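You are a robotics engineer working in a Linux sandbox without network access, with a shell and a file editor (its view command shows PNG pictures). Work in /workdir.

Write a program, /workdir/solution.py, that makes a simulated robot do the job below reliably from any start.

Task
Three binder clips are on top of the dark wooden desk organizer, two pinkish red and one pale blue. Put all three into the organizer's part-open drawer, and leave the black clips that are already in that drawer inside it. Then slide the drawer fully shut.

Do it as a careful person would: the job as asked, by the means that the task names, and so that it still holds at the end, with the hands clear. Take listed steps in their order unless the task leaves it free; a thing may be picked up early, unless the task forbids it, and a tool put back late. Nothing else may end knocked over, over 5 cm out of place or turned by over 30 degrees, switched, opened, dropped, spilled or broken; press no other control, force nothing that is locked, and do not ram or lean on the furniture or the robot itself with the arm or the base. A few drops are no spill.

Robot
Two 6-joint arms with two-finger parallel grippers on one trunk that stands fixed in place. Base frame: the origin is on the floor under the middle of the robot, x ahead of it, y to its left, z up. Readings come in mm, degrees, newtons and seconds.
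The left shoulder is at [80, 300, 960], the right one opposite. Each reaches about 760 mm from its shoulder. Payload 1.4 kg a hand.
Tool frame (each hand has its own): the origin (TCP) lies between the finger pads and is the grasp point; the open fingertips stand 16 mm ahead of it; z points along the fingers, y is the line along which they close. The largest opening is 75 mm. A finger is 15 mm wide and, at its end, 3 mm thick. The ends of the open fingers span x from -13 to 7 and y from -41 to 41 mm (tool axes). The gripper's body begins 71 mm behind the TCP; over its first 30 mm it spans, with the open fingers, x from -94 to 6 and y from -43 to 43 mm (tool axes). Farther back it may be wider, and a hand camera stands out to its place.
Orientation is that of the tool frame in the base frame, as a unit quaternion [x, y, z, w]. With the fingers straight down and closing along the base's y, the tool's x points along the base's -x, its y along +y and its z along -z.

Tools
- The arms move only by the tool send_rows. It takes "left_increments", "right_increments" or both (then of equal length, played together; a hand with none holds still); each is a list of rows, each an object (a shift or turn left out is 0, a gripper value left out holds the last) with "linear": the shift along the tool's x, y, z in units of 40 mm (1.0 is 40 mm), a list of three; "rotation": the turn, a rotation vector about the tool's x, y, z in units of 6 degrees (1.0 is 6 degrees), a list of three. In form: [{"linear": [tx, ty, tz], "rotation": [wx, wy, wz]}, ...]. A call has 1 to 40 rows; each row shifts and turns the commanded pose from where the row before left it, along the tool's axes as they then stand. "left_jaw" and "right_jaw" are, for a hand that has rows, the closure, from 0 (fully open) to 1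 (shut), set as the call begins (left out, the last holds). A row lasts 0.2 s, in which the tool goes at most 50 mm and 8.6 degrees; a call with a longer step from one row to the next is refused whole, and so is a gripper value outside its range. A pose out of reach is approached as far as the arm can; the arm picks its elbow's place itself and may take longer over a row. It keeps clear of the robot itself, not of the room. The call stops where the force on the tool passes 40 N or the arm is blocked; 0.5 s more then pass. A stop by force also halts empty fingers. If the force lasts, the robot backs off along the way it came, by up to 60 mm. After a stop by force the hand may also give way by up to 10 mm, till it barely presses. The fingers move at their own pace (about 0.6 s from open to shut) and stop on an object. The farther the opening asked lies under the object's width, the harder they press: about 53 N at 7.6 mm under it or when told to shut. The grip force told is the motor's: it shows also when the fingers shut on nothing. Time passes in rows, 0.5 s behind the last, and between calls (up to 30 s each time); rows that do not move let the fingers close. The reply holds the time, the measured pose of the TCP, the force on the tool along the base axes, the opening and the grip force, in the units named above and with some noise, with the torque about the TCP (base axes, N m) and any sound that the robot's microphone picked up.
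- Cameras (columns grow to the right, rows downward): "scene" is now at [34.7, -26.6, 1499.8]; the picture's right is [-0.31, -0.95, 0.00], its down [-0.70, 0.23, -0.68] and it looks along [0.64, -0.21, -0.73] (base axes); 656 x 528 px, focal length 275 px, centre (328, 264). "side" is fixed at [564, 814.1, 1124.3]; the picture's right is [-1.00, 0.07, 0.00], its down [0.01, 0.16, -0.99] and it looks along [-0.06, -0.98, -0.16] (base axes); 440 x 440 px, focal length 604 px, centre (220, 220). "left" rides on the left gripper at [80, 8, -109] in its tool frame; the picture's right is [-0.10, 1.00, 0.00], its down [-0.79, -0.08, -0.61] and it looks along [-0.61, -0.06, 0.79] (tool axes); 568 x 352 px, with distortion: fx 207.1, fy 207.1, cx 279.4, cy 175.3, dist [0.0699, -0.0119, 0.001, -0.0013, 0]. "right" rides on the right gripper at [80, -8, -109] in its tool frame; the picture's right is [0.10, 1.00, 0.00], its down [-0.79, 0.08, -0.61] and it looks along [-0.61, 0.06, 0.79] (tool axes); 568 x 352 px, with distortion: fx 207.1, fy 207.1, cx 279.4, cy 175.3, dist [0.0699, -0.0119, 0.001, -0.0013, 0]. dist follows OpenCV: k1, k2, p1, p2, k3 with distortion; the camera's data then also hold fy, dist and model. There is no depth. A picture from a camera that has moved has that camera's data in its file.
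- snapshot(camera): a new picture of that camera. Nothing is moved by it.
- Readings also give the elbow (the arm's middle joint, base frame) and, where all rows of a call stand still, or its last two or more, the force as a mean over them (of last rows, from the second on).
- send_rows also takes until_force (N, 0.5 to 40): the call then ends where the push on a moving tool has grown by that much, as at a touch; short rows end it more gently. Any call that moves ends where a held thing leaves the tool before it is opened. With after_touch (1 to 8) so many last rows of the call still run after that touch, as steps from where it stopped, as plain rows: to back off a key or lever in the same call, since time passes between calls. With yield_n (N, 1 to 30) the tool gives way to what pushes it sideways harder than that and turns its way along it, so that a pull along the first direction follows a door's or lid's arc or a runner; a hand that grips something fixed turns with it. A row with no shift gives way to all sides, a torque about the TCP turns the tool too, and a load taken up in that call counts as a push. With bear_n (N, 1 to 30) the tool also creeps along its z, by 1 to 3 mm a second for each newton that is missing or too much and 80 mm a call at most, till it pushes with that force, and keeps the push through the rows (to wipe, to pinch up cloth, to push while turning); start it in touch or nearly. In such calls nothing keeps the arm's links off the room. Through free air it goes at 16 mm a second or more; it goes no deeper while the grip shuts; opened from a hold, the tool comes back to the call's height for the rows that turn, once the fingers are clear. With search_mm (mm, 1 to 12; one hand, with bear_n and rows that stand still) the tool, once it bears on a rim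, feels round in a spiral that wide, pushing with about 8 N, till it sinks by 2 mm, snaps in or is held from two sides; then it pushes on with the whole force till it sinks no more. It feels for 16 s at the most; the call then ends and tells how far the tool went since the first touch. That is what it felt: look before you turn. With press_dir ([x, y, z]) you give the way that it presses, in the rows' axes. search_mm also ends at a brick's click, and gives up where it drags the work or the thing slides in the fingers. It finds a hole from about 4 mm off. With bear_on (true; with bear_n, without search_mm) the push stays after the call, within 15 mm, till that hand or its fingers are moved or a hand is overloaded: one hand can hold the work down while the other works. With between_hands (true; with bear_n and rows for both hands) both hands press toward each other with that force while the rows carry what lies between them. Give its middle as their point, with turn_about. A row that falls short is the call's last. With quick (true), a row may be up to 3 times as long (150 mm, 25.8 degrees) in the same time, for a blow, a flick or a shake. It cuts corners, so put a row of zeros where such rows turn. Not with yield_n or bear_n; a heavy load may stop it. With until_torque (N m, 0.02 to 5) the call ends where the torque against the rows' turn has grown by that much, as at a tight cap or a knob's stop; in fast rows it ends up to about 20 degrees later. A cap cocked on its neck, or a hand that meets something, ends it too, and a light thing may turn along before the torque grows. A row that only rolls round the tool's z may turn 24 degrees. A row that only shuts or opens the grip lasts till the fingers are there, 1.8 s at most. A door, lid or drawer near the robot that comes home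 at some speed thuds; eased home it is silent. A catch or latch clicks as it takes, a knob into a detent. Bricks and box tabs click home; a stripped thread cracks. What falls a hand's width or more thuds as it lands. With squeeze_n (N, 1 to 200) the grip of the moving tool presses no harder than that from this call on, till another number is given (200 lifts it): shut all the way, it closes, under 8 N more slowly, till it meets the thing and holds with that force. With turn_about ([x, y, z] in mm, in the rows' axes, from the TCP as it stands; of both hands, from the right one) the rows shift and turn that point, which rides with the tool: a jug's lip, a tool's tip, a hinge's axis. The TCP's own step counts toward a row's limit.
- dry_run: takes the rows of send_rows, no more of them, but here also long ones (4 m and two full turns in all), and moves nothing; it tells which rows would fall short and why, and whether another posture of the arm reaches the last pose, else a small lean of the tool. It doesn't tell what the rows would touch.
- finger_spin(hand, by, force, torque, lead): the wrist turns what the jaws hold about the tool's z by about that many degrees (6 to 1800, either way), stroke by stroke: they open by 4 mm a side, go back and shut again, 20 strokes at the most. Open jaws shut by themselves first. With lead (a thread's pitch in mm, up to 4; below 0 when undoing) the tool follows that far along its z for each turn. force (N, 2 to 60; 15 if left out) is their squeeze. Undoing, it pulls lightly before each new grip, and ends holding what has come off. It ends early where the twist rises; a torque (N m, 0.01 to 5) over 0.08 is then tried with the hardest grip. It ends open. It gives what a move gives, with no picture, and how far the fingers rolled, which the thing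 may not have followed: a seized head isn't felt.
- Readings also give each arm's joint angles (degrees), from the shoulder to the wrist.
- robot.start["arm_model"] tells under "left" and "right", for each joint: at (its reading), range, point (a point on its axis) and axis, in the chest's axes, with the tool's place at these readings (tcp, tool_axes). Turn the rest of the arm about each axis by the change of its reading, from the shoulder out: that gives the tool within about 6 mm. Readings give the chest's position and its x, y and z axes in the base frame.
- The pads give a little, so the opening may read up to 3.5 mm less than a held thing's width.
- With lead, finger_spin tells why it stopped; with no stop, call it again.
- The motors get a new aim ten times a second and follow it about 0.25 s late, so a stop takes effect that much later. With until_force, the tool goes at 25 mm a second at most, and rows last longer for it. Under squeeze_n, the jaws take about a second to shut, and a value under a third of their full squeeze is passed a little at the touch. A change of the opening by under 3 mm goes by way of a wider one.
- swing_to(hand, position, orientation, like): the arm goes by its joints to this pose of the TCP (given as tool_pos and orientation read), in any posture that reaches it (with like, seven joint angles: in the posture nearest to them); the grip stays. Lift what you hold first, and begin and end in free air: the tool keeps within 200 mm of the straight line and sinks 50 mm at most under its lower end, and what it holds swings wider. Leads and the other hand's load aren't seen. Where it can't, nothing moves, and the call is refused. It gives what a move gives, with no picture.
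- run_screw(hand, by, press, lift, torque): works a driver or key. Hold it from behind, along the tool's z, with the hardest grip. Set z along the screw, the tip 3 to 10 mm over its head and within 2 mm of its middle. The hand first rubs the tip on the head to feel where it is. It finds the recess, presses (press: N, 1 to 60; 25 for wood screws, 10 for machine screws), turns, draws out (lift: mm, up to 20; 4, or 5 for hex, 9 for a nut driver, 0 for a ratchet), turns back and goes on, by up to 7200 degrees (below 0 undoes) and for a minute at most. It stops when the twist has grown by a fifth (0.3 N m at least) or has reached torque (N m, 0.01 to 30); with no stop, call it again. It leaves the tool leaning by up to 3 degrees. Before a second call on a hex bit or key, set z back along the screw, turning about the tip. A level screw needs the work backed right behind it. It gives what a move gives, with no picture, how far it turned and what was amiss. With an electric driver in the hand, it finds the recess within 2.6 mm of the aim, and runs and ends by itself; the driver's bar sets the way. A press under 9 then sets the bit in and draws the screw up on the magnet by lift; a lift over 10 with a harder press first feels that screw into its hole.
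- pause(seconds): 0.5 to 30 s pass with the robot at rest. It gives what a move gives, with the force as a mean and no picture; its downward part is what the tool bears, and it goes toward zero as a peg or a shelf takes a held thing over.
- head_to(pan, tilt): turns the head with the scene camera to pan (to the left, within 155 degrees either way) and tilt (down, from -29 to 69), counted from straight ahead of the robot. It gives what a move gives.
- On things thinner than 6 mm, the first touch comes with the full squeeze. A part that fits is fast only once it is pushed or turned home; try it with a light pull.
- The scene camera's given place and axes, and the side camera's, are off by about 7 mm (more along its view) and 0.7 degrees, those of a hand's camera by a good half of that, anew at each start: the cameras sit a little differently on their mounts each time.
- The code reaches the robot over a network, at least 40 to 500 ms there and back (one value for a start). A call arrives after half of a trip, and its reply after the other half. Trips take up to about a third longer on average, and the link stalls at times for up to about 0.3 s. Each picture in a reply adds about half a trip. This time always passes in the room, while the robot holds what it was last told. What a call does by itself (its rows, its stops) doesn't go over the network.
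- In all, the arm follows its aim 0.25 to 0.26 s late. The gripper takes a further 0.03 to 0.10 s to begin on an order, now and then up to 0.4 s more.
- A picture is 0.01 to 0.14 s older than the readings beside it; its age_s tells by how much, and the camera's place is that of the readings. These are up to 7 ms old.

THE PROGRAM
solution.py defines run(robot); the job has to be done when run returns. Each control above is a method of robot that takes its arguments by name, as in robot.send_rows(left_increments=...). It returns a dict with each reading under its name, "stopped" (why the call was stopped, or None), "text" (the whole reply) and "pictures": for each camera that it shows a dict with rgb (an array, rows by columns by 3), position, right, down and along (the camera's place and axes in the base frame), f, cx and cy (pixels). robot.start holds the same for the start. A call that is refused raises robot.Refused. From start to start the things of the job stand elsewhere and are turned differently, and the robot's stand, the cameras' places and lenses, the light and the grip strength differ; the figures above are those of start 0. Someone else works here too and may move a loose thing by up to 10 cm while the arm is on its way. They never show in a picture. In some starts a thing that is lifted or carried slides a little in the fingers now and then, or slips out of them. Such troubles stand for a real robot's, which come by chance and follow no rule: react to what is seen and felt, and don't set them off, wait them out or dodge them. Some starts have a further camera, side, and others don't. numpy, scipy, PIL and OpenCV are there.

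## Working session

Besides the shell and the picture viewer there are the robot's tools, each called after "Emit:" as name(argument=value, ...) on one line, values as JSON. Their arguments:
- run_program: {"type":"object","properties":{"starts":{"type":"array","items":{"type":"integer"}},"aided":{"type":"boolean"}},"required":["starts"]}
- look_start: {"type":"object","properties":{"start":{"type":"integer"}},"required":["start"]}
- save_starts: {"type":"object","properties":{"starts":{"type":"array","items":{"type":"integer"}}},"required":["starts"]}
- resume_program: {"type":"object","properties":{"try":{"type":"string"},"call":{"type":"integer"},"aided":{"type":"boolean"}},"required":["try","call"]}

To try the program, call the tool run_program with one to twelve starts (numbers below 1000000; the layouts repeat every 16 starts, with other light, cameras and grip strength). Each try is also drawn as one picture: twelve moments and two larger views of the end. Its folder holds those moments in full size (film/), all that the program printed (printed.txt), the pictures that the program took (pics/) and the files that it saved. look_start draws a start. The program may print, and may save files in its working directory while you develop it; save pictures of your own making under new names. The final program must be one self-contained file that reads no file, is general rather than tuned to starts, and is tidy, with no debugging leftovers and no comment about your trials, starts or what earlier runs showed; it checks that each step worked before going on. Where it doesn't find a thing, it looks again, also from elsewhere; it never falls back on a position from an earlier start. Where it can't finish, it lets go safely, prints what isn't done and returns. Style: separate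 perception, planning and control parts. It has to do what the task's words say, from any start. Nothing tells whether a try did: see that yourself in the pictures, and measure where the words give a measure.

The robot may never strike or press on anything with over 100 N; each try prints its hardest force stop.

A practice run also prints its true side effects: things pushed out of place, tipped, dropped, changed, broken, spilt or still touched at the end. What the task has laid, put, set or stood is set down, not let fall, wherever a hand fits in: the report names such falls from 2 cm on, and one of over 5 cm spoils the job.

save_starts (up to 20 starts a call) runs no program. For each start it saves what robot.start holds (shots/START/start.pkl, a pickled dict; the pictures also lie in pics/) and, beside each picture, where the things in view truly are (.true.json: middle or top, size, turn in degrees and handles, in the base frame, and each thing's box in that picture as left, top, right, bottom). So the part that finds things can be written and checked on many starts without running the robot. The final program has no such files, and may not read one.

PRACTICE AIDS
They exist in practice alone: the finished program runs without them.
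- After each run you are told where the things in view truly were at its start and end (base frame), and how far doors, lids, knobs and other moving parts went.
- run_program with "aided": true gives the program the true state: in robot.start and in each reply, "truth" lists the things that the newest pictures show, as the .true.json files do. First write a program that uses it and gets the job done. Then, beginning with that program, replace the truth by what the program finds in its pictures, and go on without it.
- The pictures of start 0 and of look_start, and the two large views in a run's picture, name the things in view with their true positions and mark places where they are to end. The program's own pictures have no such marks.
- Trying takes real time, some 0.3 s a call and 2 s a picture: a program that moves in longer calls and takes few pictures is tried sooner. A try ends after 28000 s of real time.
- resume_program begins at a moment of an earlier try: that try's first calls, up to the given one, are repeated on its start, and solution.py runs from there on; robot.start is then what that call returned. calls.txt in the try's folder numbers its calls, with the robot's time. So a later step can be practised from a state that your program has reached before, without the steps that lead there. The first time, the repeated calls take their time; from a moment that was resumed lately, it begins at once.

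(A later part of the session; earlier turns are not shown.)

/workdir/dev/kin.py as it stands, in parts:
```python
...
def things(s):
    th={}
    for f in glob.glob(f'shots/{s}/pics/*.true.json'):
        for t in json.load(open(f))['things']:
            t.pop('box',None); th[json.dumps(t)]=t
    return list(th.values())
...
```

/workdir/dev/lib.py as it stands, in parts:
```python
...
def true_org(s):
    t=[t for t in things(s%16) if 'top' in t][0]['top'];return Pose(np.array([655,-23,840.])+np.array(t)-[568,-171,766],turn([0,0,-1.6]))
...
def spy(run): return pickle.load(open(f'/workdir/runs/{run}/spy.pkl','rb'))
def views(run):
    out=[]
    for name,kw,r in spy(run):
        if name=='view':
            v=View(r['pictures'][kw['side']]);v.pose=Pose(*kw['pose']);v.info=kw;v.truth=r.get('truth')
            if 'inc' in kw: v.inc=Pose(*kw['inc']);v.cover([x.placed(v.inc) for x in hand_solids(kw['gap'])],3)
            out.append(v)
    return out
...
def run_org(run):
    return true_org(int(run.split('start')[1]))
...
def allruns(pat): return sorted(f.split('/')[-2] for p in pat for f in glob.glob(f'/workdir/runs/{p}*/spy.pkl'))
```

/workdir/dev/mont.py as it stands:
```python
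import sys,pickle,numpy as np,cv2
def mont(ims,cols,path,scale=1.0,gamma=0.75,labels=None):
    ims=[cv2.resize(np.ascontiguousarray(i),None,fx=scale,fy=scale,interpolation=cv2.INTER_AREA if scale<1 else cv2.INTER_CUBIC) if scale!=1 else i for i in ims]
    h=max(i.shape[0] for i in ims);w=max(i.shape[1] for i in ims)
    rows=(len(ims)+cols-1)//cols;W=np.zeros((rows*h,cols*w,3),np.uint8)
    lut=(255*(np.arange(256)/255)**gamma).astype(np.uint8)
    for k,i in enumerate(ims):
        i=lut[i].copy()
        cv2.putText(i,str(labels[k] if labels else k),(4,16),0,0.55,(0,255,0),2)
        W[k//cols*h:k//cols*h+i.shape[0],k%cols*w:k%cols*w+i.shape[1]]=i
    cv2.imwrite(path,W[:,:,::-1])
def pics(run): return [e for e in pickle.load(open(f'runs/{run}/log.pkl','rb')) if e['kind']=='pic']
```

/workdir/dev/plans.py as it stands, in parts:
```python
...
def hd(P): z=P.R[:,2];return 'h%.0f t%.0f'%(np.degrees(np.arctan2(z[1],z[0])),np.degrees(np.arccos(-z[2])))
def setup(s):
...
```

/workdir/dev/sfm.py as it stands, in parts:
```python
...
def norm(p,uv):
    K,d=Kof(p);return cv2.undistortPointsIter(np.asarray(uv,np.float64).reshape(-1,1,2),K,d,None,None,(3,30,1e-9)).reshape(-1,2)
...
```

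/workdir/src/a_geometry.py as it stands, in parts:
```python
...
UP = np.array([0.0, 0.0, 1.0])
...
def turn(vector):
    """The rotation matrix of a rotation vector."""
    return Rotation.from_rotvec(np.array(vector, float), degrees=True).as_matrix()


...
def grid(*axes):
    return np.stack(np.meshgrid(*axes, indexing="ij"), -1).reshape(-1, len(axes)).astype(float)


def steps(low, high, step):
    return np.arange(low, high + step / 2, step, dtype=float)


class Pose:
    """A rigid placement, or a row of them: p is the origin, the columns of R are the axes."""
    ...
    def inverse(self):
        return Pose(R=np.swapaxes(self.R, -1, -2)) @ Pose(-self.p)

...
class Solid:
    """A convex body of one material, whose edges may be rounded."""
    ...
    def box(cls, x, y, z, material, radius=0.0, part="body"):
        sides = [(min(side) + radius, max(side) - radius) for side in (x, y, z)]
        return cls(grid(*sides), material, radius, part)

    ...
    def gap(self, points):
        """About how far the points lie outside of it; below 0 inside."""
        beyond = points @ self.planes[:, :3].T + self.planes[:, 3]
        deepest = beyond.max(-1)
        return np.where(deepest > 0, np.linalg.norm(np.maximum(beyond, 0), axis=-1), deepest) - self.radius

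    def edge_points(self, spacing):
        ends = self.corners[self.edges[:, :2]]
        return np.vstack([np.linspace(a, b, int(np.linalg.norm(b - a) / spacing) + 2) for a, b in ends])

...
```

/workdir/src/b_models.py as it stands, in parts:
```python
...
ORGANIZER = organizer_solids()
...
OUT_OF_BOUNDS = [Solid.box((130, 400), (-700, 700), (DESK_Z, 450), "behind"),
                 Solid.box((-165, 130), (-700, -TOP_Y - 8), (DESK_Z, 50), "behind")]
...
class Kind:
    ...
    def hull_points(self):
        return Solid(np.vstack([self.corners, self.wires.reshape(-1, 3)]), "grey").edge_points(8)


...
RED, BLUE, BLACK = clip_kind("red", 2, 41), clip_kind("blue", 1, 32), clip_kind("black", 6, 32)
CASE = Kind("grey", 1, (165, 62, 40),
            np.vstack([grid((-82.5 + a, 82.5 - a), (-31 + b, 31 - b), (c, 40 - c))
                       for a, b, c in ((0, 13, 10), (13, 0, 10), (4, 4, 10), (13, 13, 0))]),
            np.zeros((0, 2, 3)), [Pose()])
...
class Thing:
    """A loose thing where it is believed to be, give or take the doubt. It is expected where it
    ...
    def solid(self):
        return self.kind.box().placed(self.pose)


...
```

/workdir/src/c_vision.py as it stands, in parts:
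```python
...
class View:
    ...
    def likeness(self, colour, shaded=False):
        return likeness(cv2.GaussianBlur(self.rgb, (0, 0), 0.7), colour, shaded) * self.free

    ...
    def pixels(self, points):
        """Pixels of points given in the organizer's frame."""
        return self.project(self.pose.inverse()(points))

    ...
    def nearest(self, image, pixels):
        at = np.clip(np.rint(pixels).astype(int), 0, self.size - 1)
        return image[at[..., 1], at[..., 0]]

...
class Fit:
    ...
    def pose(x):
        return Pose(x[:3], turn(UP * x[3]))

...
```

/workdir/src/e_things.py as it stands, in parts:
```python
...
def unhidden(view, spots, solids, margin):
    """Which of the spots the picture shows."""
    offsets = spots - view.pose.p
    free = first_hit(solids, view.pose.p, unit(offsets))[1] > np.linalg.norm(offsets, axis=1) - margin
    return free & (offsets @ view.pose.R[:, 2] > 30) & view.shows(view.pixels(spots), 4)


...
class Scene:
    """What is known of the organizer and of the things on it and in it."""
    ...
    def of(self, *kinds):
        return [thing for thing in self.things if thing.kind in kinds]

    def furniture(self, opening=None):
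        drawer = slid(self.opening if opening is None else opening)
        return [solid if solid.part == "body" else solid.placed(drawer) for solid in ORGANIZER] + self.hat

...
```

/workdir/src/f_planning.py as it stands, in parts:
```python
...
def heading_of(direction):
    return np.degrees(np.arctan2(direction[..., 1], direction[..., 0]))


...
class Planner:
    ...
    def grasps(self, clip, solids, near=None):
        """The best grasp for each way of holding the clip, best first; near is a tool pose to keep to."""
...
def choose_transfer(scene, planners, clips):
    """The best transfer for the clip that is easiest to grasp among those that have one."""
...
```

```bash
cd /workdir && cat > dev/near.py <<'E'
import sys; sys.path.insert(0,'/workdir/dev')
from plans import *
def one(s):
    rng=np.random.default_rng(s);sc,pl=setup(16+s)
    case=sc.of(CASE)[0];blacks=sc.of(BLACK)
    while True:
        c=Thing([RED,BLUE][s%2],Pose((*rng.uniform((-85,-75),(85,20)),0),turn(UP*rng.uniform(0,180))),.5)
        pts=c.pose(c.kind.hull_points())
        if case.solid().gap(pts).min()>2 and sc.hat[0].gap(pts).min()>2: break
    sc.things=[c,case]+blacks
    try: w=choose_transfer(sc,pl,[c]);r='%s %s %s cost %.1f/%.1f %s'%(w.side,w.grasp.hold,hd(w.grasp.tool),w.grasp.cost,w.cost,'top' if w.spots[0,2]==0 else '')
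    except Trouble: r='NONE'
    return '%d org%s %s y%.0f gapcase %.0f: %s'%(s,(sc.organizer.p[:2]-[655,-23]).astype(int),c.pose.p[:2].round(),heading_of(c.pose.R[:,0]),case.solid().gap(pts).min(),r)
if __name__=='__main__':
    for o in Pool(2).imap(one,range(40)): print(o,flush=True)
E
time python3 dev/near.py
```

```text
0 org[0 0] [-82.   2.] y164 gapcase 10: right (1, 19.0, 32, 10, 0.8) h-26 t58 cost 4.8/6.2 
1 org[ 0 50] [ 2. 15.] y26 gapcase 24: left (0, 16.0, 32, 10, 0.8) h-54 t55 cost 3.1/5.7 
2 org[50  0] [ 27. -22.] y27 gapcase 23: NONE
3 org[0 0] [ 67. -19.] y85 gapcase 73: NONE
4 org[ 50 -50] [ 75. -26.] y176 gapcase 72: NONE
5 org[ 0 50] [52.  2.] y93 gapcase 62: left (0, 16.0, 32, 10, 0.8) h-12 t58 cost 5.6/8.2 
6 org[50  0] [  6. -42.] y66 gapcase 6: NONE
7 org[ 0 50] [21. 10.] y140 gapcase 40: left (1, 19.0, 32, 10, 0.8) h-35 t55 cost 2.2/4.8 
8 org[  0 -50] [-29.  19.] y57 gapcase 18: right (1, 19.0, 32, 10, 0.8) h57 t45 cost 3.8/4.8 
9 org[  0 -50] [47. -7.] y165 gapcase 49: right (1, 19.0, 32, 10, 0.8) h-10 t58 cost 6.3/8.1 
10 org[50  0] [32.  5.] y77 gapcase 38: right (0, 16.0, 32, 10, 0.8) h12 t65 cost 24.8/27.1 
11 org[ 0 50] [ 49. -11.] y92 gapcase 58: NONE
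12 org[ 0 50] [-42.  15.] y34 gapcase 18: left (0, 16.0, 32, 10, 0.8) h-56 t48 cost 1.4/3.6 
13 org[ 50 -50] [62.  6.] y146 gapcase 68: NONE
14 org[  0 -50] [ 61. -14.] y99 gapcase 70: NONE
15 org[ 0 50] [33.  3.] y62 gapcase 38: left (0, 16.0, 32, 10, 0.8) h-33 t58 cost 3.1/5.8 
16 org[ 50 -50] [ 11. -34.] y17 gapcase 8: right (1, 19.0, 32, 10, 0.8) h7 t50 cost 17.6/18.8 
17 org[50  0] [-71.  20.] y150 gapcase 26: right (1, 19.0, 32, 10, 0.8) h-15 t62 cost 4.8/6.5 
18 org[  0 -50] [-71.  17.] y102 gapcase 20: left (1, 19.0, 30, 5, 0.0) h-68 t53 cost 1.8/7.3 top
19 org[0 0] [-14.  13.] y49 gapcase 16: right (1, 19.0, 32, 10, 0.8) h44 t45 cost 4.6/5.3 
20 org[  0 -50] [-68.  19.] y125 gapcase 20: left (1, 19.0, 30, 5, 0.0) h-55 t48 cost 0.7/6.6 top
21 org[ 0 50] [ 48. -17.] y128 gapcase 50: NONE
22 org[0 0] [ 26. -31.] y178 gapcase 23: NONE
23 org[50  0] [ 33. -14.] y23 gapcase 35: NONE
24 org[ 0 50] [  1. -21.] y103 gapcase 10: NONE
25 org[ 0 50] [83. -0.] y22 gapcase 88: NONE
26 org[ 0 50] [36.  2.] y99 gapcase 48: left (0, 16.0, 32, 10, 0.8) h-1 t63 cost 5.0/7.9 
27 org[0 0] [-30.  13.] y142 gapcase 17: left (1, 19.0, 32, 10, 0.8) h-43 t50 cost 2.0/6.2 
28 org[  0 -50] [60.  9.] y138 gapcase 68: NONE
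29 org[50  0] [-45.  -0.] y111 gapcase 4: left (1, 19.0, 32, 10, 0.8) h-59 t60 cost 11.6/18.5 top
30 org[ 0 50] [16. -1.] y156 gapcase 23: left (1, 19.0, 32, 10, 0.8) h-34 t55 cost 4.0/6.5 
31 org[ 0 50] [-82.   5.] y161 gapcase 14: left (1, 19.0, 32, 10, 0.8) h-29 t35 cost 2.1/4.8 
32 org[0 0] [ 79. -11.] y149 gapcase 76: NONE
33 org[0 0] [ 44. -23.] y36 gapcase 43: NONE
34 org[50 50] [-84.   8.] y44 gapcase 16: left (0, 16.0, 32, 10, 0.8) h-46 t45 cost 1.2/5.8 
35 org[ 0 50] [-8. 11.] y146 gapcase 23: left (1, 19.0, 32, 10, 0.8) h-29 t48 cost 3.3/5.5 
36 org[50  0] [6. 8.] y44 gapcase 19: right (1, 19.0, 32, 10, 0.8) h29 t58 cost 11.9/13.6 
37 org[ 50 -50] [ 35. -12.] y12 gapcase 39: right (1, 19.0, 32, 10, 0.8) h-3 t65 cost 12.8/14.6 
38 org[  0 -50] [23. 14.] y7 gapcase 32: right (1, 19.0, 32, 10, 0.8) h12 t53 cost 2.0/3.5 
39 org[50 50] [28. -2.] y119 gapcase 41: NONE
real	2m56.982s
user	4m45.037s
sys	0m14.111s
```

```bash
cd /workdir && ls runs/014_start67; grep -l "not where\|no longer where" runs/*/printed.txt; cat > /tmp/mv.py <<'E'
import sys; sys.path.insert(0,'/workdir/dev')
from lib import *
for run in allruns(['008','009','01']):
    try: L=spy(run)
    except Exception as e: continue
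    O=run_org(run).inverse()
    init=[np.array(t['centre']) for t in things(int(run.split('start')[1])%16) if t['name']=='binder clip' and t['centre'][2]>830]
    seen=[];grips=0
    for n,(name,kw,r) in enumerate(L):
        if name=='send_rows' and kw.get('squeeze_n'): grips+=1
        if name in('snapshot',) and isinstance(r,dict) and r.get('truth'):
            for t in r['truth']:
                if t['name']=='binder clip' and 838<t['centre'][2]<865 and t['tilt']<5:
                    c=np.array(t['centre'])
                    if min(np.linalg.norm(c-i) for i in init+seen)>12:
                        seen.append(c);print(run,'call',n,'grips',grips,'at',O(c).round(),'init',[O(i)[:2].round().tolist() for i in init])
E
python3 /tmp/mv.py 2>&1 | cut -c1-200 | head -70
```

```text
calls.txt
film
film.png
pics
printed.txt
solution.py
spy.pkl
trace.txt
runs/011_start20/printed.txt
runs/012_start46/printed.txt
runs/013_start51/printed.txt
runs/013_start59/printed.txt
runs/013_start61/printed.txt
runs/015_start128/printed.txt
runs/015_start134/printed.txt
runs/015_start138/printed.txt
011_start20 call 92 grips 3 at [-60.  55.  18.] init [[-79.0, 101.0], [33.0, 242.0], [-5.0, 87.0]]
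011_start20 call 116 grips 4 at [-61.  19.  18.] init [[-79.0, 101.0], [33.0, 242.0], [-5.0, 87.0]]
011_start21 call 35 grips 1 at [-66.  33.  18.] init [[7.0, 207.0], [-75.0, 104.0], [64.0, 159.0]]
011_start23 call 93 grips 3 at [-61.  35.  18.] init [[34.0, 136.0], [-79.0, 231.0], [-46.0, 91.0]]
011_start26 call 62 grips 2 at [-64.  32.  18.] init [[56.0, 252.0], [-14.0, 254.0], [37.0, 108.0]]
011_start26 call 111 grips 4 at [-56.  49.  18.] init [[56.0, 252.0], [-14.0, 254.0], [37.0, 108.0]]
012_start33 call 62 grips 2 at [-63.  60.  18.] init [[3.0, 257.0], [-18.0, 25.0], [-73.0, 123.0]]
012_start36 call 58 grips 2 at [-61.  56.  18.] init [[-79.0, 101.0], [33.0, 242.0], [-5.0, 87.0]]
012_start37 call 38 grips 1 at [-67.  31.  18.] init [[7.0, 207.0], [-75.0, 104.0], [64.0, 159.0]]
012_start37 call 105 grips 4 at [-67.  47.  18.] init [[7.0, 207.0], [-75.0, 104.0], [64.0, 159.0]]
012_start39 call 82 grips 3 at [-64.  31.  18.] init [[34.0, 136.0], [-79.0, 231.0], [-46.0, 91.0]]
012_start39 call 97 grips 4 at [-126.  -95.   21.] init [[34.0, 136.0], [-79.0, 231.0], [-46.0, 91.0]]
012_start46 call 64 grips 2 at [-31. 180.  18.] init [[-53.0, 241.0], [-74.0, 151.0], [-55.0, 41.0]]
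012_start46 call 92 grips 3 at [-60.  63.  18.] init [[-53.0, 241.0], [-74.0, 151.0], [-55.0, 41.0]]
013_start54 call 75 grips 3 at [-66.  32.  18.] init [[-6.0, 278.0], [-42.0, 23.0], [50.0, 97.0]]
013_start57 call 82 grips 3 at [-65.  34.  18.] init [[58.0, 193.0], [47.0, 104.0], [-33.0, 35.0]]
013_start58 call 35 grips 1 at [-62.  42.  18.] init [[56.0, 252.0], [-14.0, 254.0], [37.0, 108.0]]
013_start59 call 81 grips 2 at [-66.  29.  18.] init [[47.0, 204.0], [5.0, 254.0], [14.0, 97.0]]
013_start68 call 58 grips 2 at [-64.  56.  18.] init [[-79.0, 101.0], [33.0, 242.0], [-5.0, 87.0]]
013_start68 call 103 grips 4 at [-62.  30.  18.] init [[-79.0, 101.0], [33.0, 242.0], [-5.0, 87.0]]
013_start69 call 35 grips 1 at [-62.  28.  18.] init [[7.0, 207.0], [-75.0, 104.0], [64.0, 159.0]]
014_start65 call 58 grips 2 at [-63.  69.  18.] init [[3.0, 257.0], [-18.0, 25.0], [-73.0, 123.0]]
014_start71 call 80 grips 3 at [-63.  31.  18.] init [[34.0, 136.0], [-79.0, 231.0], [-46.0, 91.0]]
014_start75 call 27 grips 1 at [-132.  -97.   20.] init [[47.0, 204.0], [5.0, 254.0], [14.0, 97.0]]
014_start77 call 78 grips 3 at [-65.  27.  18.] init [[33.0, 142.0], [-68.0, 128.0], [8.0, 79.0]]
014_start78 call 71 grips 3 at [-134.  -50.   22.] init [[-53.0, 241.0], [-74.0, 151.0], [-55.0, 41.0]]
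014_start85 call 35 grips 1 at [-63.  48.  18.] init [[7.0, 207.0], [-75.0, 104.0], [64.0, 159.0]]
014_start85 call 49 grips 2 at [-124. -219.   18.] init [[7.0, 207.0], [-75.0, 104.0], [64.0, 159.0]]
014_start85 call 100 grips 4 at [-62.  60.  18.] init [[7.0, 207.0], [-75.0, 104.0], [64.0, 159.0]]
014_start88 call 41 grips 1 at [30. -3. 18.] init [[-34.0, 187.0], [9.0, 94.0], [-73.0, 105.0]]
015_start130 call 31 grips 1 at [-58. 199.  18.] init [[36.0, 258.0], [-42.0, 192.0], [23.0, 125.0]]
015_start130 call 43 grips 2 at [-135. -101.   18.] init [[36.0, 258.0], [-42.0, 192.0], [23.0, 125.0]]
015_start130 call 93 grips 4 at [ -1. 119.  18.] init [[36.0, 258.0], [-42.0, 192.0], [23.0, 125.0]]
015_start134 call 19 grips 0 at [33. -2. 18.] init [[-6.0, 278.0], [-42.0, 23.0], [50.0, 97.0]]
015_start135 call 82 grips 3 at [-65.  30.  18.] init [[34.0, 136.0], [-79.0, 231.0], [-46.0, 91.0]]
015_start135 call 95 grips 4 at [-132. -138.   21.] init [[34.0, 136.0], [-79.0, 231.0], [-46.0, 91.0]]
015_start138 call 40 grips 1 at [-17. 240.  18.] init [[56.0, 252.0], [-14.0, 254.0], [37.0, 108.0]]
015_start138 call 62 grips 2 at [-61.  40.  18.] init [[56.0, 252.0], [-14.0, 254.0], [37.0, 108.0]]
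015_start138 call 113 grips 4 at [ 2. 38. 18.] init [[56.0, 252.0], [-14.0, 254.0], [37.0, 108.0]]
015_start140 call 38 grips 1 at [-61. 180.  18.] init [[-83.0, 203.0], [-43.0, 96.0], [-48.0, 29.0]]
015_start142 call 32 grips 1 at [-70.  -1.  18.] init [[-53.0, 241.0], [-74.0, 151.0], [-55.0, 41.0]]
015_start142 call 69 grips 3 at [-134.  -50.   13.] init [[-53.0, 241.0], [-74.0, 151.0], [-55.0, 41.0]]
```

```bash
cd /workdir && grep -h "^scene" runs/01[345]*/trace.txt | sed 's/.*hat//' | sort | uniq -c | sort -rn | head -40; python3 - <<'E'
import sys; sys.path.insert(0,'/workdir/dev')
from lib import *
O=true_org(0).inverse()
for t in things(0): print(t['name'],O(t.get('centre',t.get('top'))).round(),t.get('size'),t.get('yaw'))
for s in range(16): print(s,true_org(s).p.round())
E
cat runs/014_start88/trace.txt | grep -v "   go\|  open" | cut -c1-230 | sed -n 1,40p
```

```text
      8  [(array([  21., -313.,    5.]), array([165., -47.,  80.]))]
      7  [(array([  25., -313.,    5.]), array([165., -47.,  80.]))]
      4  [(array([  29., -313.,    5.]), array([165., -51.,  80.]))]
      3  [(array([  25., -313.,    5.]), array([165., -51.,  80.]))]
      2  [(array([  17., -313.,    5.]), array([165., -47.,  80.]))]
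      1  [(array([  29., -313.,    5.]), array([165., -47.,  80.]))]
      1  [(array([  25., -313.,    5.]), array([165., -43.,  80.]))]
      1  [(array([  21., -313.,    5.]), array([165., -43.,  80.]))]
      1  [(array([  17., -313.,    5.]), array([165., -51.,  80.]))]
      1  [(array([  13., -313.,    5.]), array([165., -47.,  80.]))]
      1  [(array([  13., -313.,    5.]), array([165., -43.,  80.]))]
      1  [(array([  13., -313.,    5.]), array([165., -39.,  80.]))]
      1  [(array([   1., -313.,    5.]), array([165., -43.,  80.]))]
binder clip [-41. 131.  18.] [41.0, 22.0, 36.0] -2.0
clip drawer [ -83. -150.  -74.] [256.0, 132.0] -92.0
binder clip [16. 82. 18.] [32.0, 22.0, 36.0] -47.0
binder clip [-69.  42.  18.] [41.0, 22.0, 36.0] -131.0
clip drawer [-112. -150.  -58.] None None
glasses case lid [ -45. -105.   30.] None None
glasses case [ -45. -105.   10.] [165.0, 62.0, 20.0] -88.0
binder clip [ -90. -181.  -56.] [32.0, 22.0, 36.0] -10.0
binder clip [-90. -61. -56.] [32.0, 22.0, 36.0] -90.0
binder clip [ -70. -120.  -56.] [32.0, 22.0, 36.0] -50.0
binder clip [ -69. -240.  -56.] [32.0, 22.0, 36.0] 30.0
stamp drawer [-32. 150. -58.] None None
0 [655. -23. 840.]
1 [655. -73. 840.]
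2 [655.  27. 840.]
3 [655. -23. 840.]
4 [705. -23. 840.]
5 [655. -73. 840.]
6 [655.  27. 840.]
7 [655. -73. 840.]
8 [655. -73. 840.]
9 [655. -23. 840.]
10 [655. -23. 840.]
11 [655.  27. 840.]
12 [655. -23. 840.]
13 [655. -23. 840.]
14 [705.  27. 840.]
15 [655.  27. 840.]
     | gre[ -47 -106    0] y92 d5.2, red[-36 188   0] y29 d5.0, red[-74 105   0] y107 d6.7, blu[ 9 94  0] y107 d5.1
scene [661.7 -69.2 837.3] op 81 gre[ -47 -106    0] y92 d5.2, red[-36 188   0] y29 d5.0, red[-74 105   0] y107 d6.7, blu[ 9 94  0] y107 d5.1 hat [(array([  29., -313.,    5.]), array([165., -51.,  80.]))]
V0 right [-228.  -150.3  149.9] h-2 t23 sup 0.80/293 op 80.0 corr [7.1 1.1 0.5] 
     | red[-74 107   0] y95 d2.6, red[-37 187   0] y26 d3.7, blu[ 9 96  0] y98 d3.8, bla[ -71 -120  -74] y132 d2.9, bla[-94 -60 -74] y96 d3.0, bla[ -71 -241  -74] y27 d3.2, bla[ -93 -180  -74] y169 d3.2
V1 right [-153.7 -166.6   69.5] h60 t15 sup 0.58/202 op 80.1 corr [-2.8  4.  -1.4] 
     | red[-74 107   0] y95 d2.6, blu[ 9 96  0] y98 d3.8, bla[ -92 -180  -74] y170 d2.3, bla[-90 -57 -74] y90 d2.7, bla[ -70 -118  -74] y134 d2.9, bla[ -71 -241  -74] y27 d3.2
V2 left [-189.   185.   152.2] h3 t18 sup 0.68/222 op 80.1 corr [ 0.6  6.6 -8.8] 
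     | red[-36 187   0] y35 d2.5, red[-75 105   0] y89 d2.8
SCENE gre[ -47 -106    0] y92 d5.2, red[-36 187   0] y35 d2.5, red[-75 105   0] y89 d2.8, blu[ 9 96  0] y98 d3.8, bla[ -70 -118  -74] y134 d2.9, bla[-90 -57 -74] y90 d2.7, bla[ -71 -241  -74] y27 d3.2, bla[ -92 -180  -74] y170 d2.
PLAN right red[-75 105   0] y89 d2.8 (0, 16.0, 32, 10, 0.8) [-84.1 104.2  36.5] h4 t48 1.7 -> [-118.4 -248.   -32.1] h0 t40 2.4 20s
V3 right [-88.3 104.9  92.6] h4 t48 sup 0.78/148 op 80.1 corr [-4.7  1.3 -5.7] 
     | red[-74 105   0] y96 d1.7, red[-35 187   0] y28 d1.8, blu[ 8 93  0] y109 d2.5
V4 right [-86.1 105.6  58. ] h6 t48 sup 0.87/224 op 80.1 corr [-2.   2.6 -1. ] 
  close_in shift [ 3.3  1.2 -1.4]
  GRIP gap 15.6 [-77.5 103.8  35.4] h6 t48
  setting [-120.1 -248.   -31.9] h0 t40 clear 9.0 fall 3.0
V5 right [-129.7 -243.6   40.3] h1 t40 sup 0.51/201 op 80.1 corr [ 2.5  4.1 -1.6] load [-0.   0.1 -2.5]
     | bla[ -70 -120  -74] y133 d2.3, bla[ -70 -241  -74] y33 d2.6, bla[ -92 -180  -74] y170 d2.3
  setting [-119.  -248.1  -33.5] h0 t40 clear 9.4 fall 3.0
V6 right [-124.8 -249.3   -1.9] h0 t40 sup 0.54/266 op 80.1 corr [-0.4 -0.3  1. ] load [-7.5 -1.  12.8]
  setting [-123.2 -219.2  -26.9] h0 t40 clear 9.9 fall 3.0
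V7 right [-137.2 -221.    58.1] h0 t40 sup 0.52/199 op 80.4 corr [ 0.7 -0.8 -1.2] 
     | blu[ 8 93  0] y109 d2.5
SCENE gre[ -47 -106    0] y92 d5.2, red[-35 187   0] y28 d1.8, blu[ 8 93  0] y109 d2.5, bla[ -70 -120  -74] y133 d2.3, bla[-90 -57 -74] y90 d2.7, bla[ -71 -241  -74] y33 d2.6, bla[ -92 -180  -74] y170 d2.3, red[-112 -222  -74] y91
PLAN right red[-35 187   0] y28 d1.8 (1, 19.0, 32, 10, 0.8) [-44.6 182.6  33.5] h28 t65 3.7 -> [-116.9 -136.   -29. ] h0 t45 5.9 17s
V8 right [-43.5 187.   79.9] h28 t65 sup 0.91/81 op 80.4 corr [ 1.1  4.4 -2. ] 
     | red[-46 188   0] y29 d3.4
V9 right [-56.1 183.5  52.4] h30 t62 sup 0.76/131 op 80.4 corr [-0.2  0.3 -0.5] 
  close_in shift [3.3 0.2 2.8]
  GRIP gap 17.2 [-51.9 186.   38. ] h29 t63
  setting [-116.3 -136.   -28.3] h0 t45 clear 9.1 fall 3.0
V10 right [-128.6 -136.1   46.9] h0 t45 sup 0.55/220 op 80.4 corr [-0.3  0.9  0.2] load [ 1.3 -0.6  1.3]
     | bla[ -71 -120  -74] y133 d2.8, bla[ -71 -240  -74] y32 d3.3
  setting [-116.1 -135.4  -26.9] h0 t45 clear 8.6 fall 3.0
V11 right [-120.8 -135.7    2.7] h0 t45 sup 0.52/308 op 80.4 corr [0.1 0.9 0.2] load NOFIT
V12 right [-173.5 -138.8   64.7] h0 t45 sup 0.68/276 op 80.3 corr [ 0.3 -1.8  0.1] 
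     | 
V13 right [-236.2 -150.7  149.6] h1 t20 sup 0.84/288 op 80.3 corr [-0.3 -0.   0.7] 
     | bla[ -71 -120  -74] y138 d2.9, bla[ -92 -180  -74] y170 d2.3, bla[-94 -60 -74] y97 d3.2, bla[ -71 -241  -74] y28 d3.2
V14 right [-149.5 -171.3   73.3] h60 t15 sup 0.50/170 op 80.0 corr [-0.2  0.2  0.8] 
```

```bash
cd /workdir && python3 dev/multi.py 88:1 88:2 88:9 88:10 things; cat dev/multi.py
```

```text
import sys; sys.path.insert(0,'/workdir/dev')
from lib import *
# multi.py run:k run:k ... [things] [marks] [like=colour]
a=[x.split(':') for x in sys.argv[1:] if ':' in x];ims=[];like=[x[5:] for x in sys.argv if x.startswith('like=')]
for r,k in a:
    run=[f for f in allruns(['']) if f.endswith('start'+r)][-1];v=views(run)[int(k)]
    ims.append(drawv(v,1.0,marks='marks' in sys.argv,things='things' in sys.argv)[::-1,::-1])
    if like: ims.append(np.dstack([v.likeness(like[0])*255]*3).astype(np.uint8)[::-1,::-1])
mont(ims,3 if len(ims) in (3,5,6,9) else 2,'/workdir/v/a.png',labels=[':'.join(x) for x in a for _ in range(1+len(like))])
```

View /workdir/v/a.png

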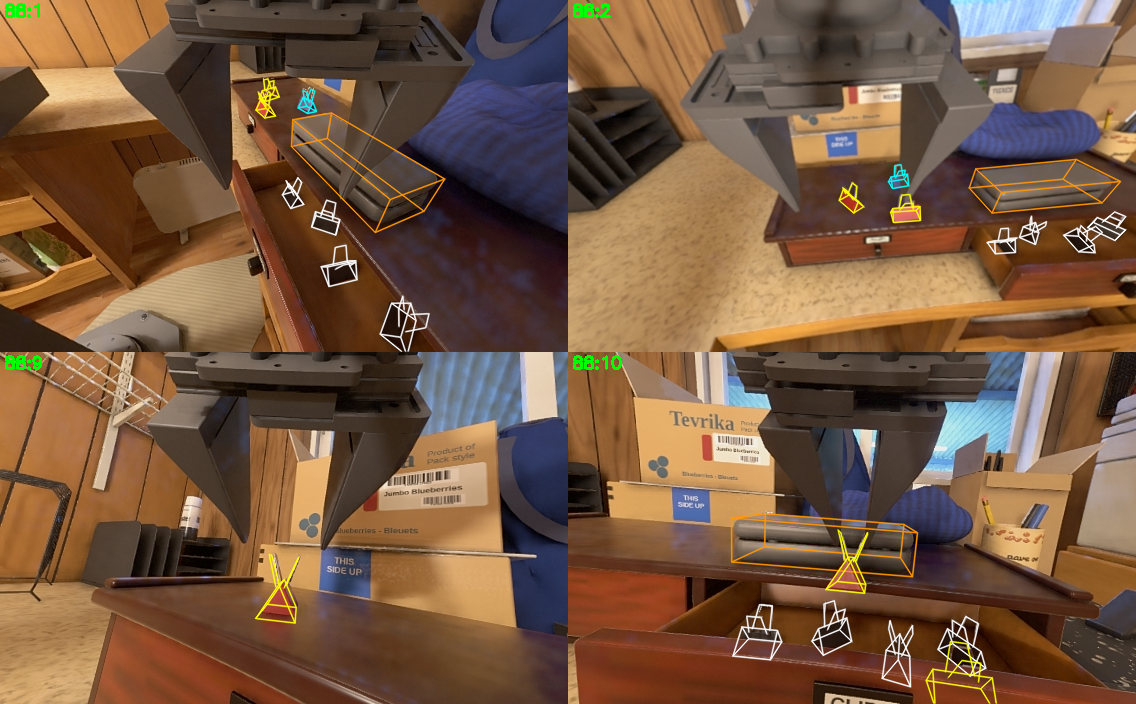

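```bash
cd /workdir && cat runs/014_start88/trace.txt | grep -v "   go\|  open" | cut -c1-230 | sed -n 41,75p; for r in 011_start20 013_start51 013_start59 013_start61 015_start128 015_start134; do echo $r; grep -B4 -m1 "TROUBLE\|freed" runs/$r/trace.txt | cut -c1-200; done
```

```text
     | red[-105 -135  -74] y0 d2.1, red[-112 -222  -74] y91 d3.0, bla[ -93 -180  -74] y171 d2.5, bla[-91 -58 -74] y95 d2.8, bla[ -71 -121  -74] y121 d3.3, bla[ -71 -241  -74] y28 d3.2
V15 right [-134.8 -153.5   62. ] h-50 t15 sup 0.66/192 op 80.3 corr [ 1.1 -2.1  0.7] 
     | red[-119 -221  -74] y88 d2.5, red[-106 -136  -74] y-1 d2.6, bla[ -92 -179  -74] y-2 d2.4, bla[-91 -60 -74] y93 d2.5, bla[ -73 -121  -74] y125 d2.5, bla[ -70 -241  -74] y34 d3.3
V16 right [-138.1 -103.3  131.5] h24 t20 sup 0.57/197 op 80.3 corr [ 0.4 -1.3 -0.6] 
     | red[-105 -136  -74] y-3 d2.6, blu[28 -2  0] y118 d8.5, bla[ -92 -180  -74] y-7 d2.5, bla[-90 -60 -74] y87 d2.7, bla[ -70 -120  -74] y126 d2.7, bla[ -70 -241  -74] y34 d3.3
SCENE gre[ -47 -106    0] y92 d5.2, bla[ -70 -120  -74] y126 d2.7, bla[-90 -60 -74] y87 d2.7, bla[ -70 -241  -74] y34 d3.3, bla[ -92 -180  -74] y-7 d2.5, red[-119 -221  -74] y88 d2.5, red[-105 -136  -74] y-3 d2.6, blu[28 -2  0] y1
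PLAN right blu[28 -2  0] y118 d8.5 (0, 16.0, 32, 10, 0.8) [18.4 -3.5 34.4] h8 t60 6.9 -> [-122.5  -94.5  -31.2] h9 t35 10.4 3s
V17 right [-22.4 -10.3  79.8] h8 t60 sup 0.70/46 op 80.3 corr [-0.2  0.3 -0.6] 
     | blu[29 -2  0] y111 d7.3
V18 right [-0.8 -5.  56.6] h6 t60 sup 0.69/48 op 80.3 corr [-0.1  0.  -0.7] 
  close_in shift [ 4.6 -1.8 -0.7]
  GRIP gap 12.1 [23.2 -4.9 32.7] h6 t60
  setting [-123.8  -94.   -31.8] h0 t35 clear 8.8 fall 3.0
V19 right [-124.4  -93.9   44.4] h0 t35 sup 0.70/264 op 80.4 corr [0.  1.3 0.5] load [ 1.   0.  -3.3]
     | bla[ -72 -120  -74] y133 d2.2, bla[-91 -59 -74] y95 d2.3, bla[ -72 -240  -74] y30 d2.3, bla[ -92 -180  -74] y-7 d2.5
  setting [-115.6 -101.1  -34.6] h0 t45 clear 6.5 fall 3.0
V20 right [-119.9 -101.9   -3.8] h0 t45 sup 0.56/327 op 80.4 corr [ 0.3  0.3 -0. ] load [-13.1  -0.1   0.1]
  setting [-116.8 -101.   -42.2] h0 t40 clear 5.3 fall 3.0
V21 right [-144.4 -104.8   47.2] h-1 t40 sup 0.69/291 op 79.2 corr [-0.9 -1.8  0.2] 
     | 
V22 right [-151.5 -170.9   73.1] h61 t15 sup 0.54/168 op 78.3 corr [-1.1 -0.1  2.2] 
     | red[-103 -135  -74] y-1 d2.3, red[-117 -221  -74] y88 d2.5, blu[-128 -100  -74] y61 d7.0, bla[ -91 -181  -74] y172 d2.5, bla[-89 -59 -74] y95 d2.3, bla[ -70 -120  -74] y133 d2.2, bla[ -70 -240  -74] y30 d2.3
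V23 right [-135.3 -152.3   63.1] h-51 t15 sup 0.75/195 op 78.1 corr [ 0.2 -1.   1.3] 
     | red[-118 -221  -74] y86 d2.2, red[-103 -135  -74] y-1 d2.3, blu[-124  -99  -74] y88 d3.8, bla[-90 -59 -74] y92 d2.4, bla[ -91 -179  -74] y-4 d2.4, bla[ -71 -120  -74] y126 d2.4, bla[ -70 -240  -74] y30 d2.3
STOWED gre[ -47 -106    0] y92 d5.2, bla[ -71 -120  -74] y126 d2.4, bla[-90 -59 -74] y92 d2.4, bla[ -70 -240  -74] y30 d2.3, bla[ -91 -179  -74] y-4 d2.4, red[-118 -221  -74] y86 d2.2, red[-103 -135  -74] y-1 d2.3, blu[-124  -99  
V24 right [-209.9 -118.5  -50.7] h0 t60 sup 0.81/269 op 78.3 corr [ 1.4  0.  -0.3] 
V25 right [-118.3 -116.7  -54.3] h0 t59 sup 0.79/310 op 10.2 corr [ 0.1  2.7 -1.5] 
V26 right [-238.  -149.4  149.5] h1 t21 sup 0.88/272 op 0.2 corr [-0.1 -0.1 -0.1] 
     | 
SHUT
011_start20
013_start51
  open 50 -> 49.2 [-137.  -227.6   46.7] h-3 t35
   go 23 [-28.8 102.9  96.7] h19 t63 err [ 0.5 -0.7  2.8] gap 49.2
V8 right [-28.4 101.3  95.2] h19 t63 sup 0.75/72 op 80.7 corr [ 0.4 -1.6 -1.5] 
     | red[ 54 113   0] y40 d2.7
  TROUBLE in stow_clips a clip is not where it was seen
013_start59
  open 60 -> 60.0 [-174.   177.9  147.3] h2 t21
   go 14 [ -2.1 259.7 100.1] h-12 t43 err [2.1 1.8 2.8] gap 60.0
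V3 left [ -1.8 259.  100.2] h-12 t43 sup 0.78/60 op 80.2 corr [ 0.2 -0.7  0.1] 
     | red[ 49 204   0] y92 d1.8, red[14 97  0] y132 d3.0
  TROUBLE in stow_clips a clip is not where it was seen
013_start61
  open 50 -> 49.5 [-126.9 -242.4   53.9] h-3 t34
   go 26 [-5.8 82.8 95.1] h8 t65 err [-0.7  2.4  1.6] gap 49.5
V8 right [-5.9 81.3 92.2] h8 t65 sup 0.84/62 op 81.0 corr [-0.1 -1.5 -2.9] 
     | 
  TROUBLE in stow_clips a clip is not where it was seen
015_start128
  GRIP gap 17.2 [-48.7 130.5  37.9] h0 t38
  setting [-121.7  -92.9  -28. ] h-6 t45 clear 5.6 fall 7.0
   go 4 [-48.8 130.   92.3] h-0 t38 err [-0.1 -0.5  1.3] gap 17.2
INJECT at 4 of 27 [-48.8 130.   92.3] h-0 t38
  TROUBLE in stow_clips the held thing left the tool
015_start134
  open 50 -> 50.0 [-174.4  166.3  165.5] h-0 t24
   go 14 [-52.3  25.7  98.2] h-20 t42 err [-0.3 -0.6  0.8] gap 50.0
V3 left [-48.2  27.7  92.8] h-20 t42 sup 0.36/80 op 80.1 corr [ 4.1  1.9 -5.4] 
     | red[51 98  0] y-2 d2.4, blu[36 -2  0] y150 d2.3
  TROUBLE in stow_clips a clip is not where it was seen
```

```bash
cd /workdir && cat > dev/near2.py <<'E'
import sys; sys.path.insert(0,'/workdir/dev')
from plans import *
import lib
def one(s):
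    rng=np.random.default_rng(s);sc,pl=setup(16+s)
    case=sc.of(CASE)[0];blacks=sc.of(BLACK)
    while True:
        c=Thing([RED,BLUE][s%2],Pose((*rng.uniform((-85,-75),(85,20)),0),turn(UP*rng.uniform(0,180))),.5)
        pts=c.pose(c.kind.hull_points())
        if case.solid().gap(pts).min()>2 and sc.hat[0].gap(pts).min()>2: break
    out=[]
    for name,sol in (('free',Scene.furniture(sc)[:-1]+OUT_OF_BOUNDS),('case',Scene.furniture(sc)[:-1]+OUT_OF_BOUNDS+[case.solid()]),('hat',sc.furniture()+OUT_OF_BOUNDS)):
        out.append(name+' '+' '.join(h[0]+(('%.0f%s'%(g[0].cost,hd(g[0].tool).replace(' ',''))) if (g:=p.grasps(c,sol)) else '-') for h,p in pl.items()))
    return '%d org%s %s y%.0f: %s'%(s,(sc.organizer.p[:2]-[655,-23]).astype(int),c.pose.p[:2].round(),heading_of(c.pose.R[:,0]),' | '.join(out))
if __name__=='__main__':
    for o in Pool(2).imap(one,[2,3,4,6,11,13,14,21,22,23,24,25,28,32,33,39]): print(o,flush=True)
E
time python3 dev/near2.py
```

```text
2 org[50  0] [ 27. -22.] y27: free l- r6h12t63 | case l- r9h22t60 | hat l- r-
3 org[0 0] [ 67. -19.] y85: free l- r10h15t57 | case l- r- | hat l- r-
4 org[ 50 -50] [ 75. -26.] y176: free l- r- | case l- r- | hat l- r-
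6 org[50  0] [  6. -42.] y66: free l- r6h-4t60 | case l- r- | hat l- r6h-4t60
11 org[ 0 50] [ 49. -11.] y92: free l6h-13t58 r12h17t60 | case l6h-13t58 r16h12t60 | hat l- r-
13 org[ 50 -50] [62.  6.] y146: free l- r- | case l- r- | hat l- r-
14 org[  0 -50] [ 61. -14.] y99: free l- r3h14t55 | case l- r14h-11t60 | hat l- r-
21 org[ 0 50] [ 48. -17.] y128: free l8h-32t58 r10h28t58 | case l8h-32t58 r14h13t60 | hat l- r-
22 org[0 0] [ 26. -31.] y178: free l5h-7t65 r2h3t55 | case l- r3h3t53 | hat l- r-
23 org[50  0] [ 33. -14.] y23: free l- r11h8t65 | case l- r11h8t65 | hat l- r-
24 org[ 0 50] [  1. -21.] y103: free l3h8t60 r2h13t55 | case l- r- | hat l3h3t58 r3h8t55
25 org[ 0 50] [83. -0.] y22: free l- r- | case l- r- | hat l- r-
28 org[  0 -50] [60.  9.] y138: free l- r5h38t58 | case l- r- | hat l- r-
32 org[0 0] [ 79. -11.] y149: free l- r- | case l- r- | hat l- r-
33 org[0 0] [ 44. -23.] y36: free l- r3h31t55 | case l- r6h16t55 | hat l- r-
39 org[50 50] [28. -2.] y119: free l18h-1t65 r- | case l- r- | hat l18h-1t65 r-
real	0m10.144s
user	0m18.498s
sys	0m0.440s
```

```bash
cd /workdir && cat > /tmp/hat.py <<'E'
import sys; sys.path.insert(0,'/workdir/dev')
from lib import *
V=views('014_start88');ims=[]
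for k in (0,2,15,16,17,18):
    v=V[k];sc=1.3;im=cv2.resize(v.rgb.astype(np.uint8),None,fx=sc,fy=sc,interpolation=cv2.INTER_CUBIC)
    so=Solid.box((20,170),(-318,-42),(0,85),'grey')
    for a in v.pixels(so.edge_points(5)): cv2.circle(im,tuple(((a+.5)*sc).astype(int)),1,(0,255,0),-1)
    ims.append(im[::-1,::-1])
mont(ims,2,'/workdir/v/a.png',labels=list('012345'))
E
python3 /tmp/hat.py
```

```text
(no output)
```

View /workdir/v/a.png

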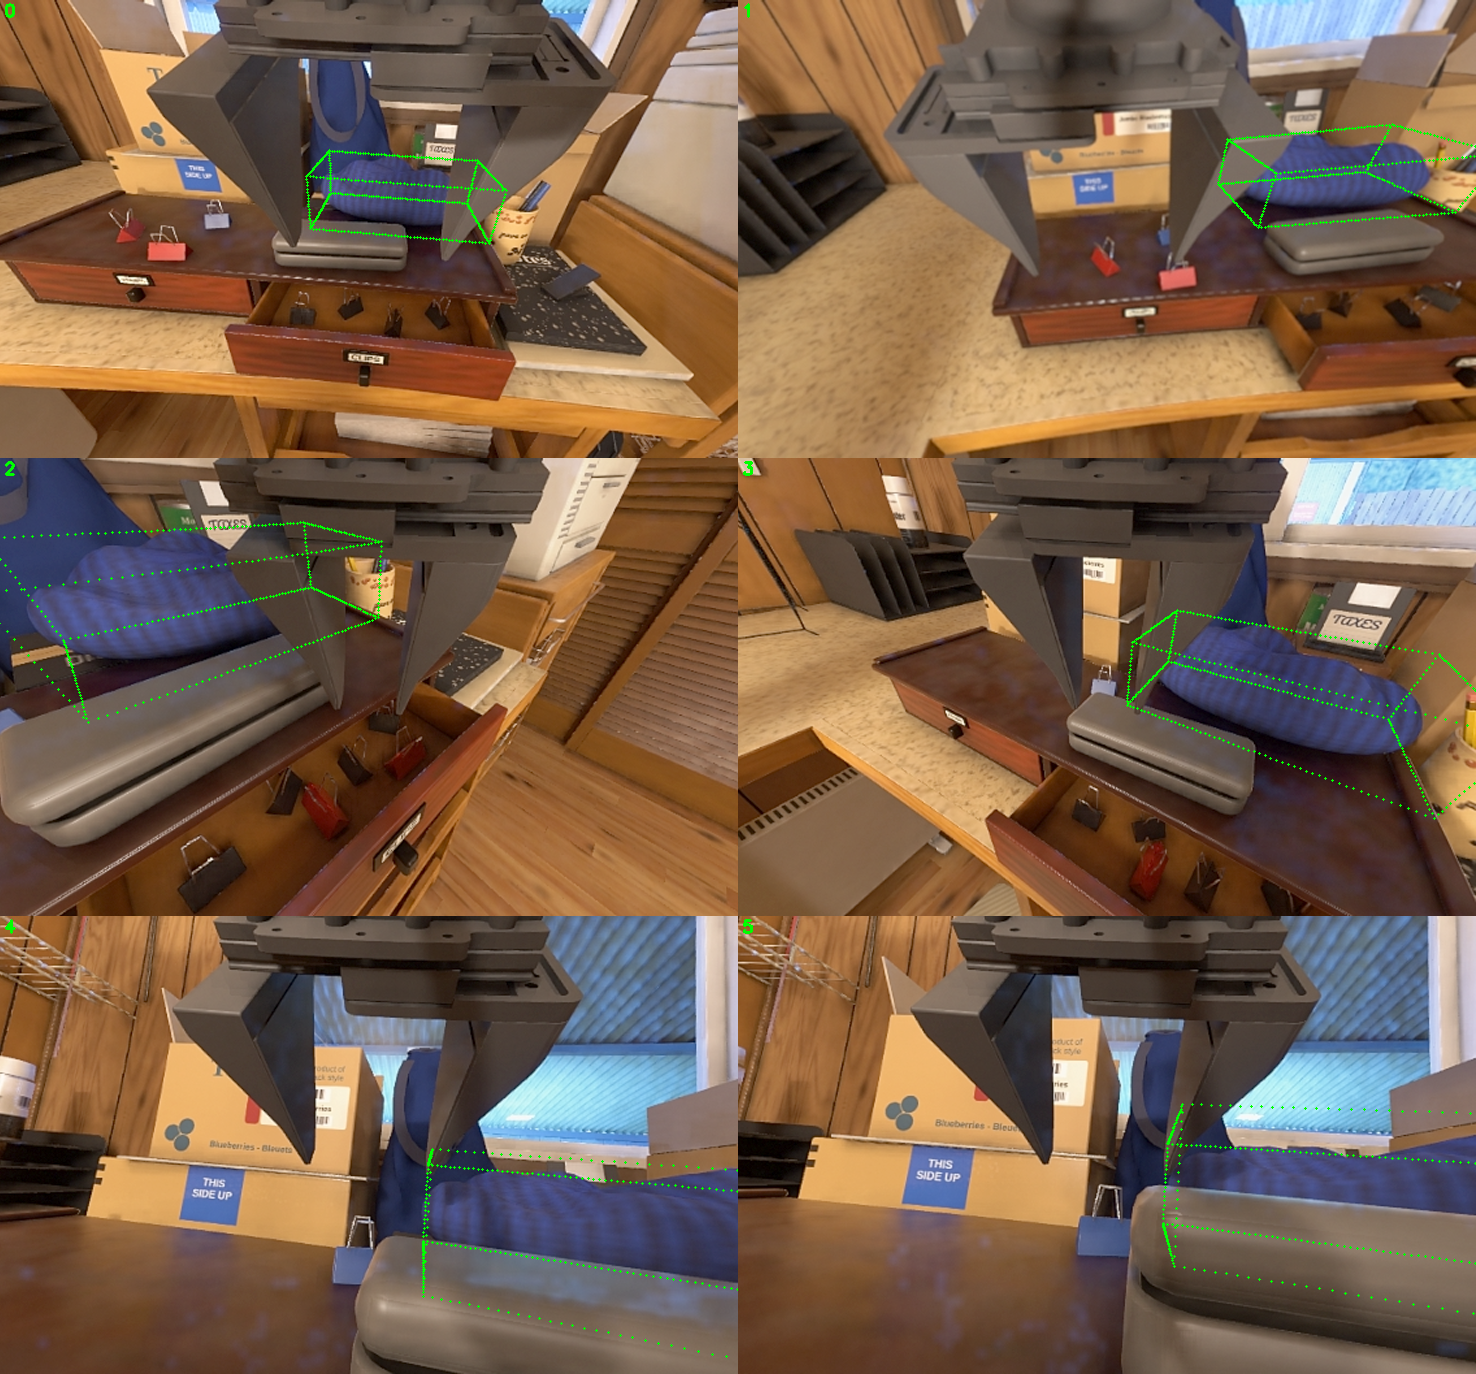

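```bash
cd /workdir && cat > /tmp/hat2.py <<'E'
import sys; sys.path.insert(0,'/workdir/dev')
from lib import *
xs,ys,zs=steps(0,220,4),steps(-360,0,4),steps(2,110,4)
P=grid(xs,ys,zs);no=np.zeros(len(P));yes=no.copy()
case=Thing(CASE,Pose((-45,-105.3,0),turn([0,0,-86.4]))).solid()
for run in ('014_start88','014_start67','014_start85'):
    for v in views(run):
        if v.info['support']<.6: continue
        m=cv2.dilate((v.likeness('navy')>.4).astype(np.uint8),np.ones((3,3)))
        ok=unhidden(v,P,[case,ORGANIZER[0]],3);b=v.nearest(m,v.pixels(P))>0
        yes+=ok&b;no+=ok&~b
occ=((yes>8)&(no<0.12*(yes+no))).reshape(len(xs),len(ys),len(zs))
print('   ',' '.join('%4d'%y for y in ys[::3]))
for i in range(0,len(xs),2): print('%3d'%xs[i],' '.join('%4s'%(int(zs[occ[i,j]].max()) if occ[i,j].any() else '.') for j in range(0,len(ys),3)))
E
python3 /tmp/hat2.py
```

```text
    -360 -348 -336 -324 -312 -300 -288 -276 -264 -252 -240 -228 -216 -204 -192 -180 -168 -156 -144 -132 -120 -108  -96  -84  -72  -60  -48  -36  -24  -12    0
  0    .    .    .    .    .    .    .    .    .    .    .    .   74   82   86   86   78   78   66   70   70   70   74   70   70   66    .    .    .    .    .
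  8    .    .    .    .    .    .    .    .    .    .    .   66   82   82   86   82   78   78   70   66   70   74   74   74   70   70    .    .    .    .    .
 16    .    .    .    .    .    .    .    .    .    .   62   78   82   82   86   82   78   70   74   70   74   74   74   74   74   74    .    .    .    .    .
 24    .    .    .    .    .    .    .    .    .   54   70   82   86   82   86   82   74   74   74   70   74   74   74   74   74   74   78    .    .    .    .
 32    .    .    .    .    .    .    .    .   50   66   78   86   86   82   86   82   78   74   74   74   74   74   78   74   74   74   78    .    .    .    .
 40    .    .    .    .    .    .    .   42   62   74   82   86   86   82   86   78   78   74   74   74   70   78   78   78   74   78   78    .    .    .    .
 48    .    .    .    .    .    .    .   54   66   78   86   90   86   86   82   78   78   74   70   74   78   78   78   74   74   78   66    .    .    .    .
 56    .    .    .    .    .    .   50   62   74   82   86   90   86   86   82   78   74   74   74   74   78   78   74   74   74   78   70   70   70    .    .
 64    .    .    .    .    .    .   54   66   74   86   90   90   90   82   82   78   74   70   74   78   78   78   74   74   74   78   70   82   70    .    .
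 72    .    .    .    .    .   46   58   66   78   86   90   90   86   86   82   74   74   70   74   78   78   78   74   74   78   78   78   78   74    .    .
 80    .    .    .    .    .   50   62   70   78   86   86   90   86   86   82   78   74   74   78   78   78   78   74   78   82   74   78   86   62   70    .
 88    .    .    .    .    .   58   66   74   82   82   86   86   86   82   78   74   74   74   78   78   78   78   78   78   82   82   78  110   74   66    .
 96    .    .    .    .   30   58   66   74   78   78   82   86   82   82   78   74   74   78   78   78   78   78   78   82   78   86  110  110   74   62    .
104    .    .    .    .   38   58   66   74   78   78   82   82   78   78   78   74   74   78   82   82   78   78   78   82   78   86  110  110   74   58    .
112    .    .    .    .   42   58   66   74   74   78   78   78   78   78   74   74   78   82   82   82   82   82   78   82   82   82  110  110   70   62    .
120    .    .    .    .   42   58   70   66   74   74   74   74   74   74   74   78   78   82   82   82   82   82   82   82   82   86   74   70   66    .   62
128    .    .    .    .   42   58   62   62   66   70   74   70   70   74   74   78   82   86   86   82   82   82   82   82   78   82   74   66   70   70   74
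136    .    .    .   18   46   54   58   62   62   66   66   66   70   70   74   82   86   86   86   82   82   82   82   78   82   86   74  110   78   74   86
144    .    .    .   26   46   54   58   58   62   66   62   66   66   70   78   86   86   86   86   82   82   82   78   78   86   82   74   82   70   86  102
152    .    .    .   26   46   54   54   54   62   58   62   62   66   74   78   86   86   86   82   82   82   82   78   74   98   90   82   82  110   94  106
160    .    .    .   34   58   58   58   58   58   58   58   62   66   74   82   86   86   86   82   82   82   78   78   82  106   90   94  106  110   98  106
168    .    .    .   30   54   54   54   54   54   58   62   62   70   78   82   86   86   86   82   78   82   78   78   86  106   94   86  110  110   94   98
176    .    .   10   30   50   50   50   50   54   54   62   66   70   78   78   86   82   82   78   78   78   78   78  110  106   94  110  110  110  102  110
184    .    .   14   30   46   50   46   46   50   54   58   62   74   78   82   82   82   82   78   78   78   78   82  110   98   94  110  110  110  102  110
192    .    .   14   46   46   46   42   46   50   50   58   66   74   74   82   82   82   78   78   78   78   82   90  110   94  110  110  110  110  102  110
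200    .    .   18   42   42   42   42   46   46   58   62   70   74   78   82   78   78   78   74   78   78   78   94   90  106  110  110  110  110  106  110
208    .    .   18   38   38   38   42   42   46   58   62   70   70   82   78   78   74   74   74   74   78   82   94   98  110  110  110  110  110  106    .
216    .    .   18   34   34   38   38   42   54   58   66   66   74   78   78   74   74   70   74   74   82   90   90  110  110  110  110  110   94   98    .
```

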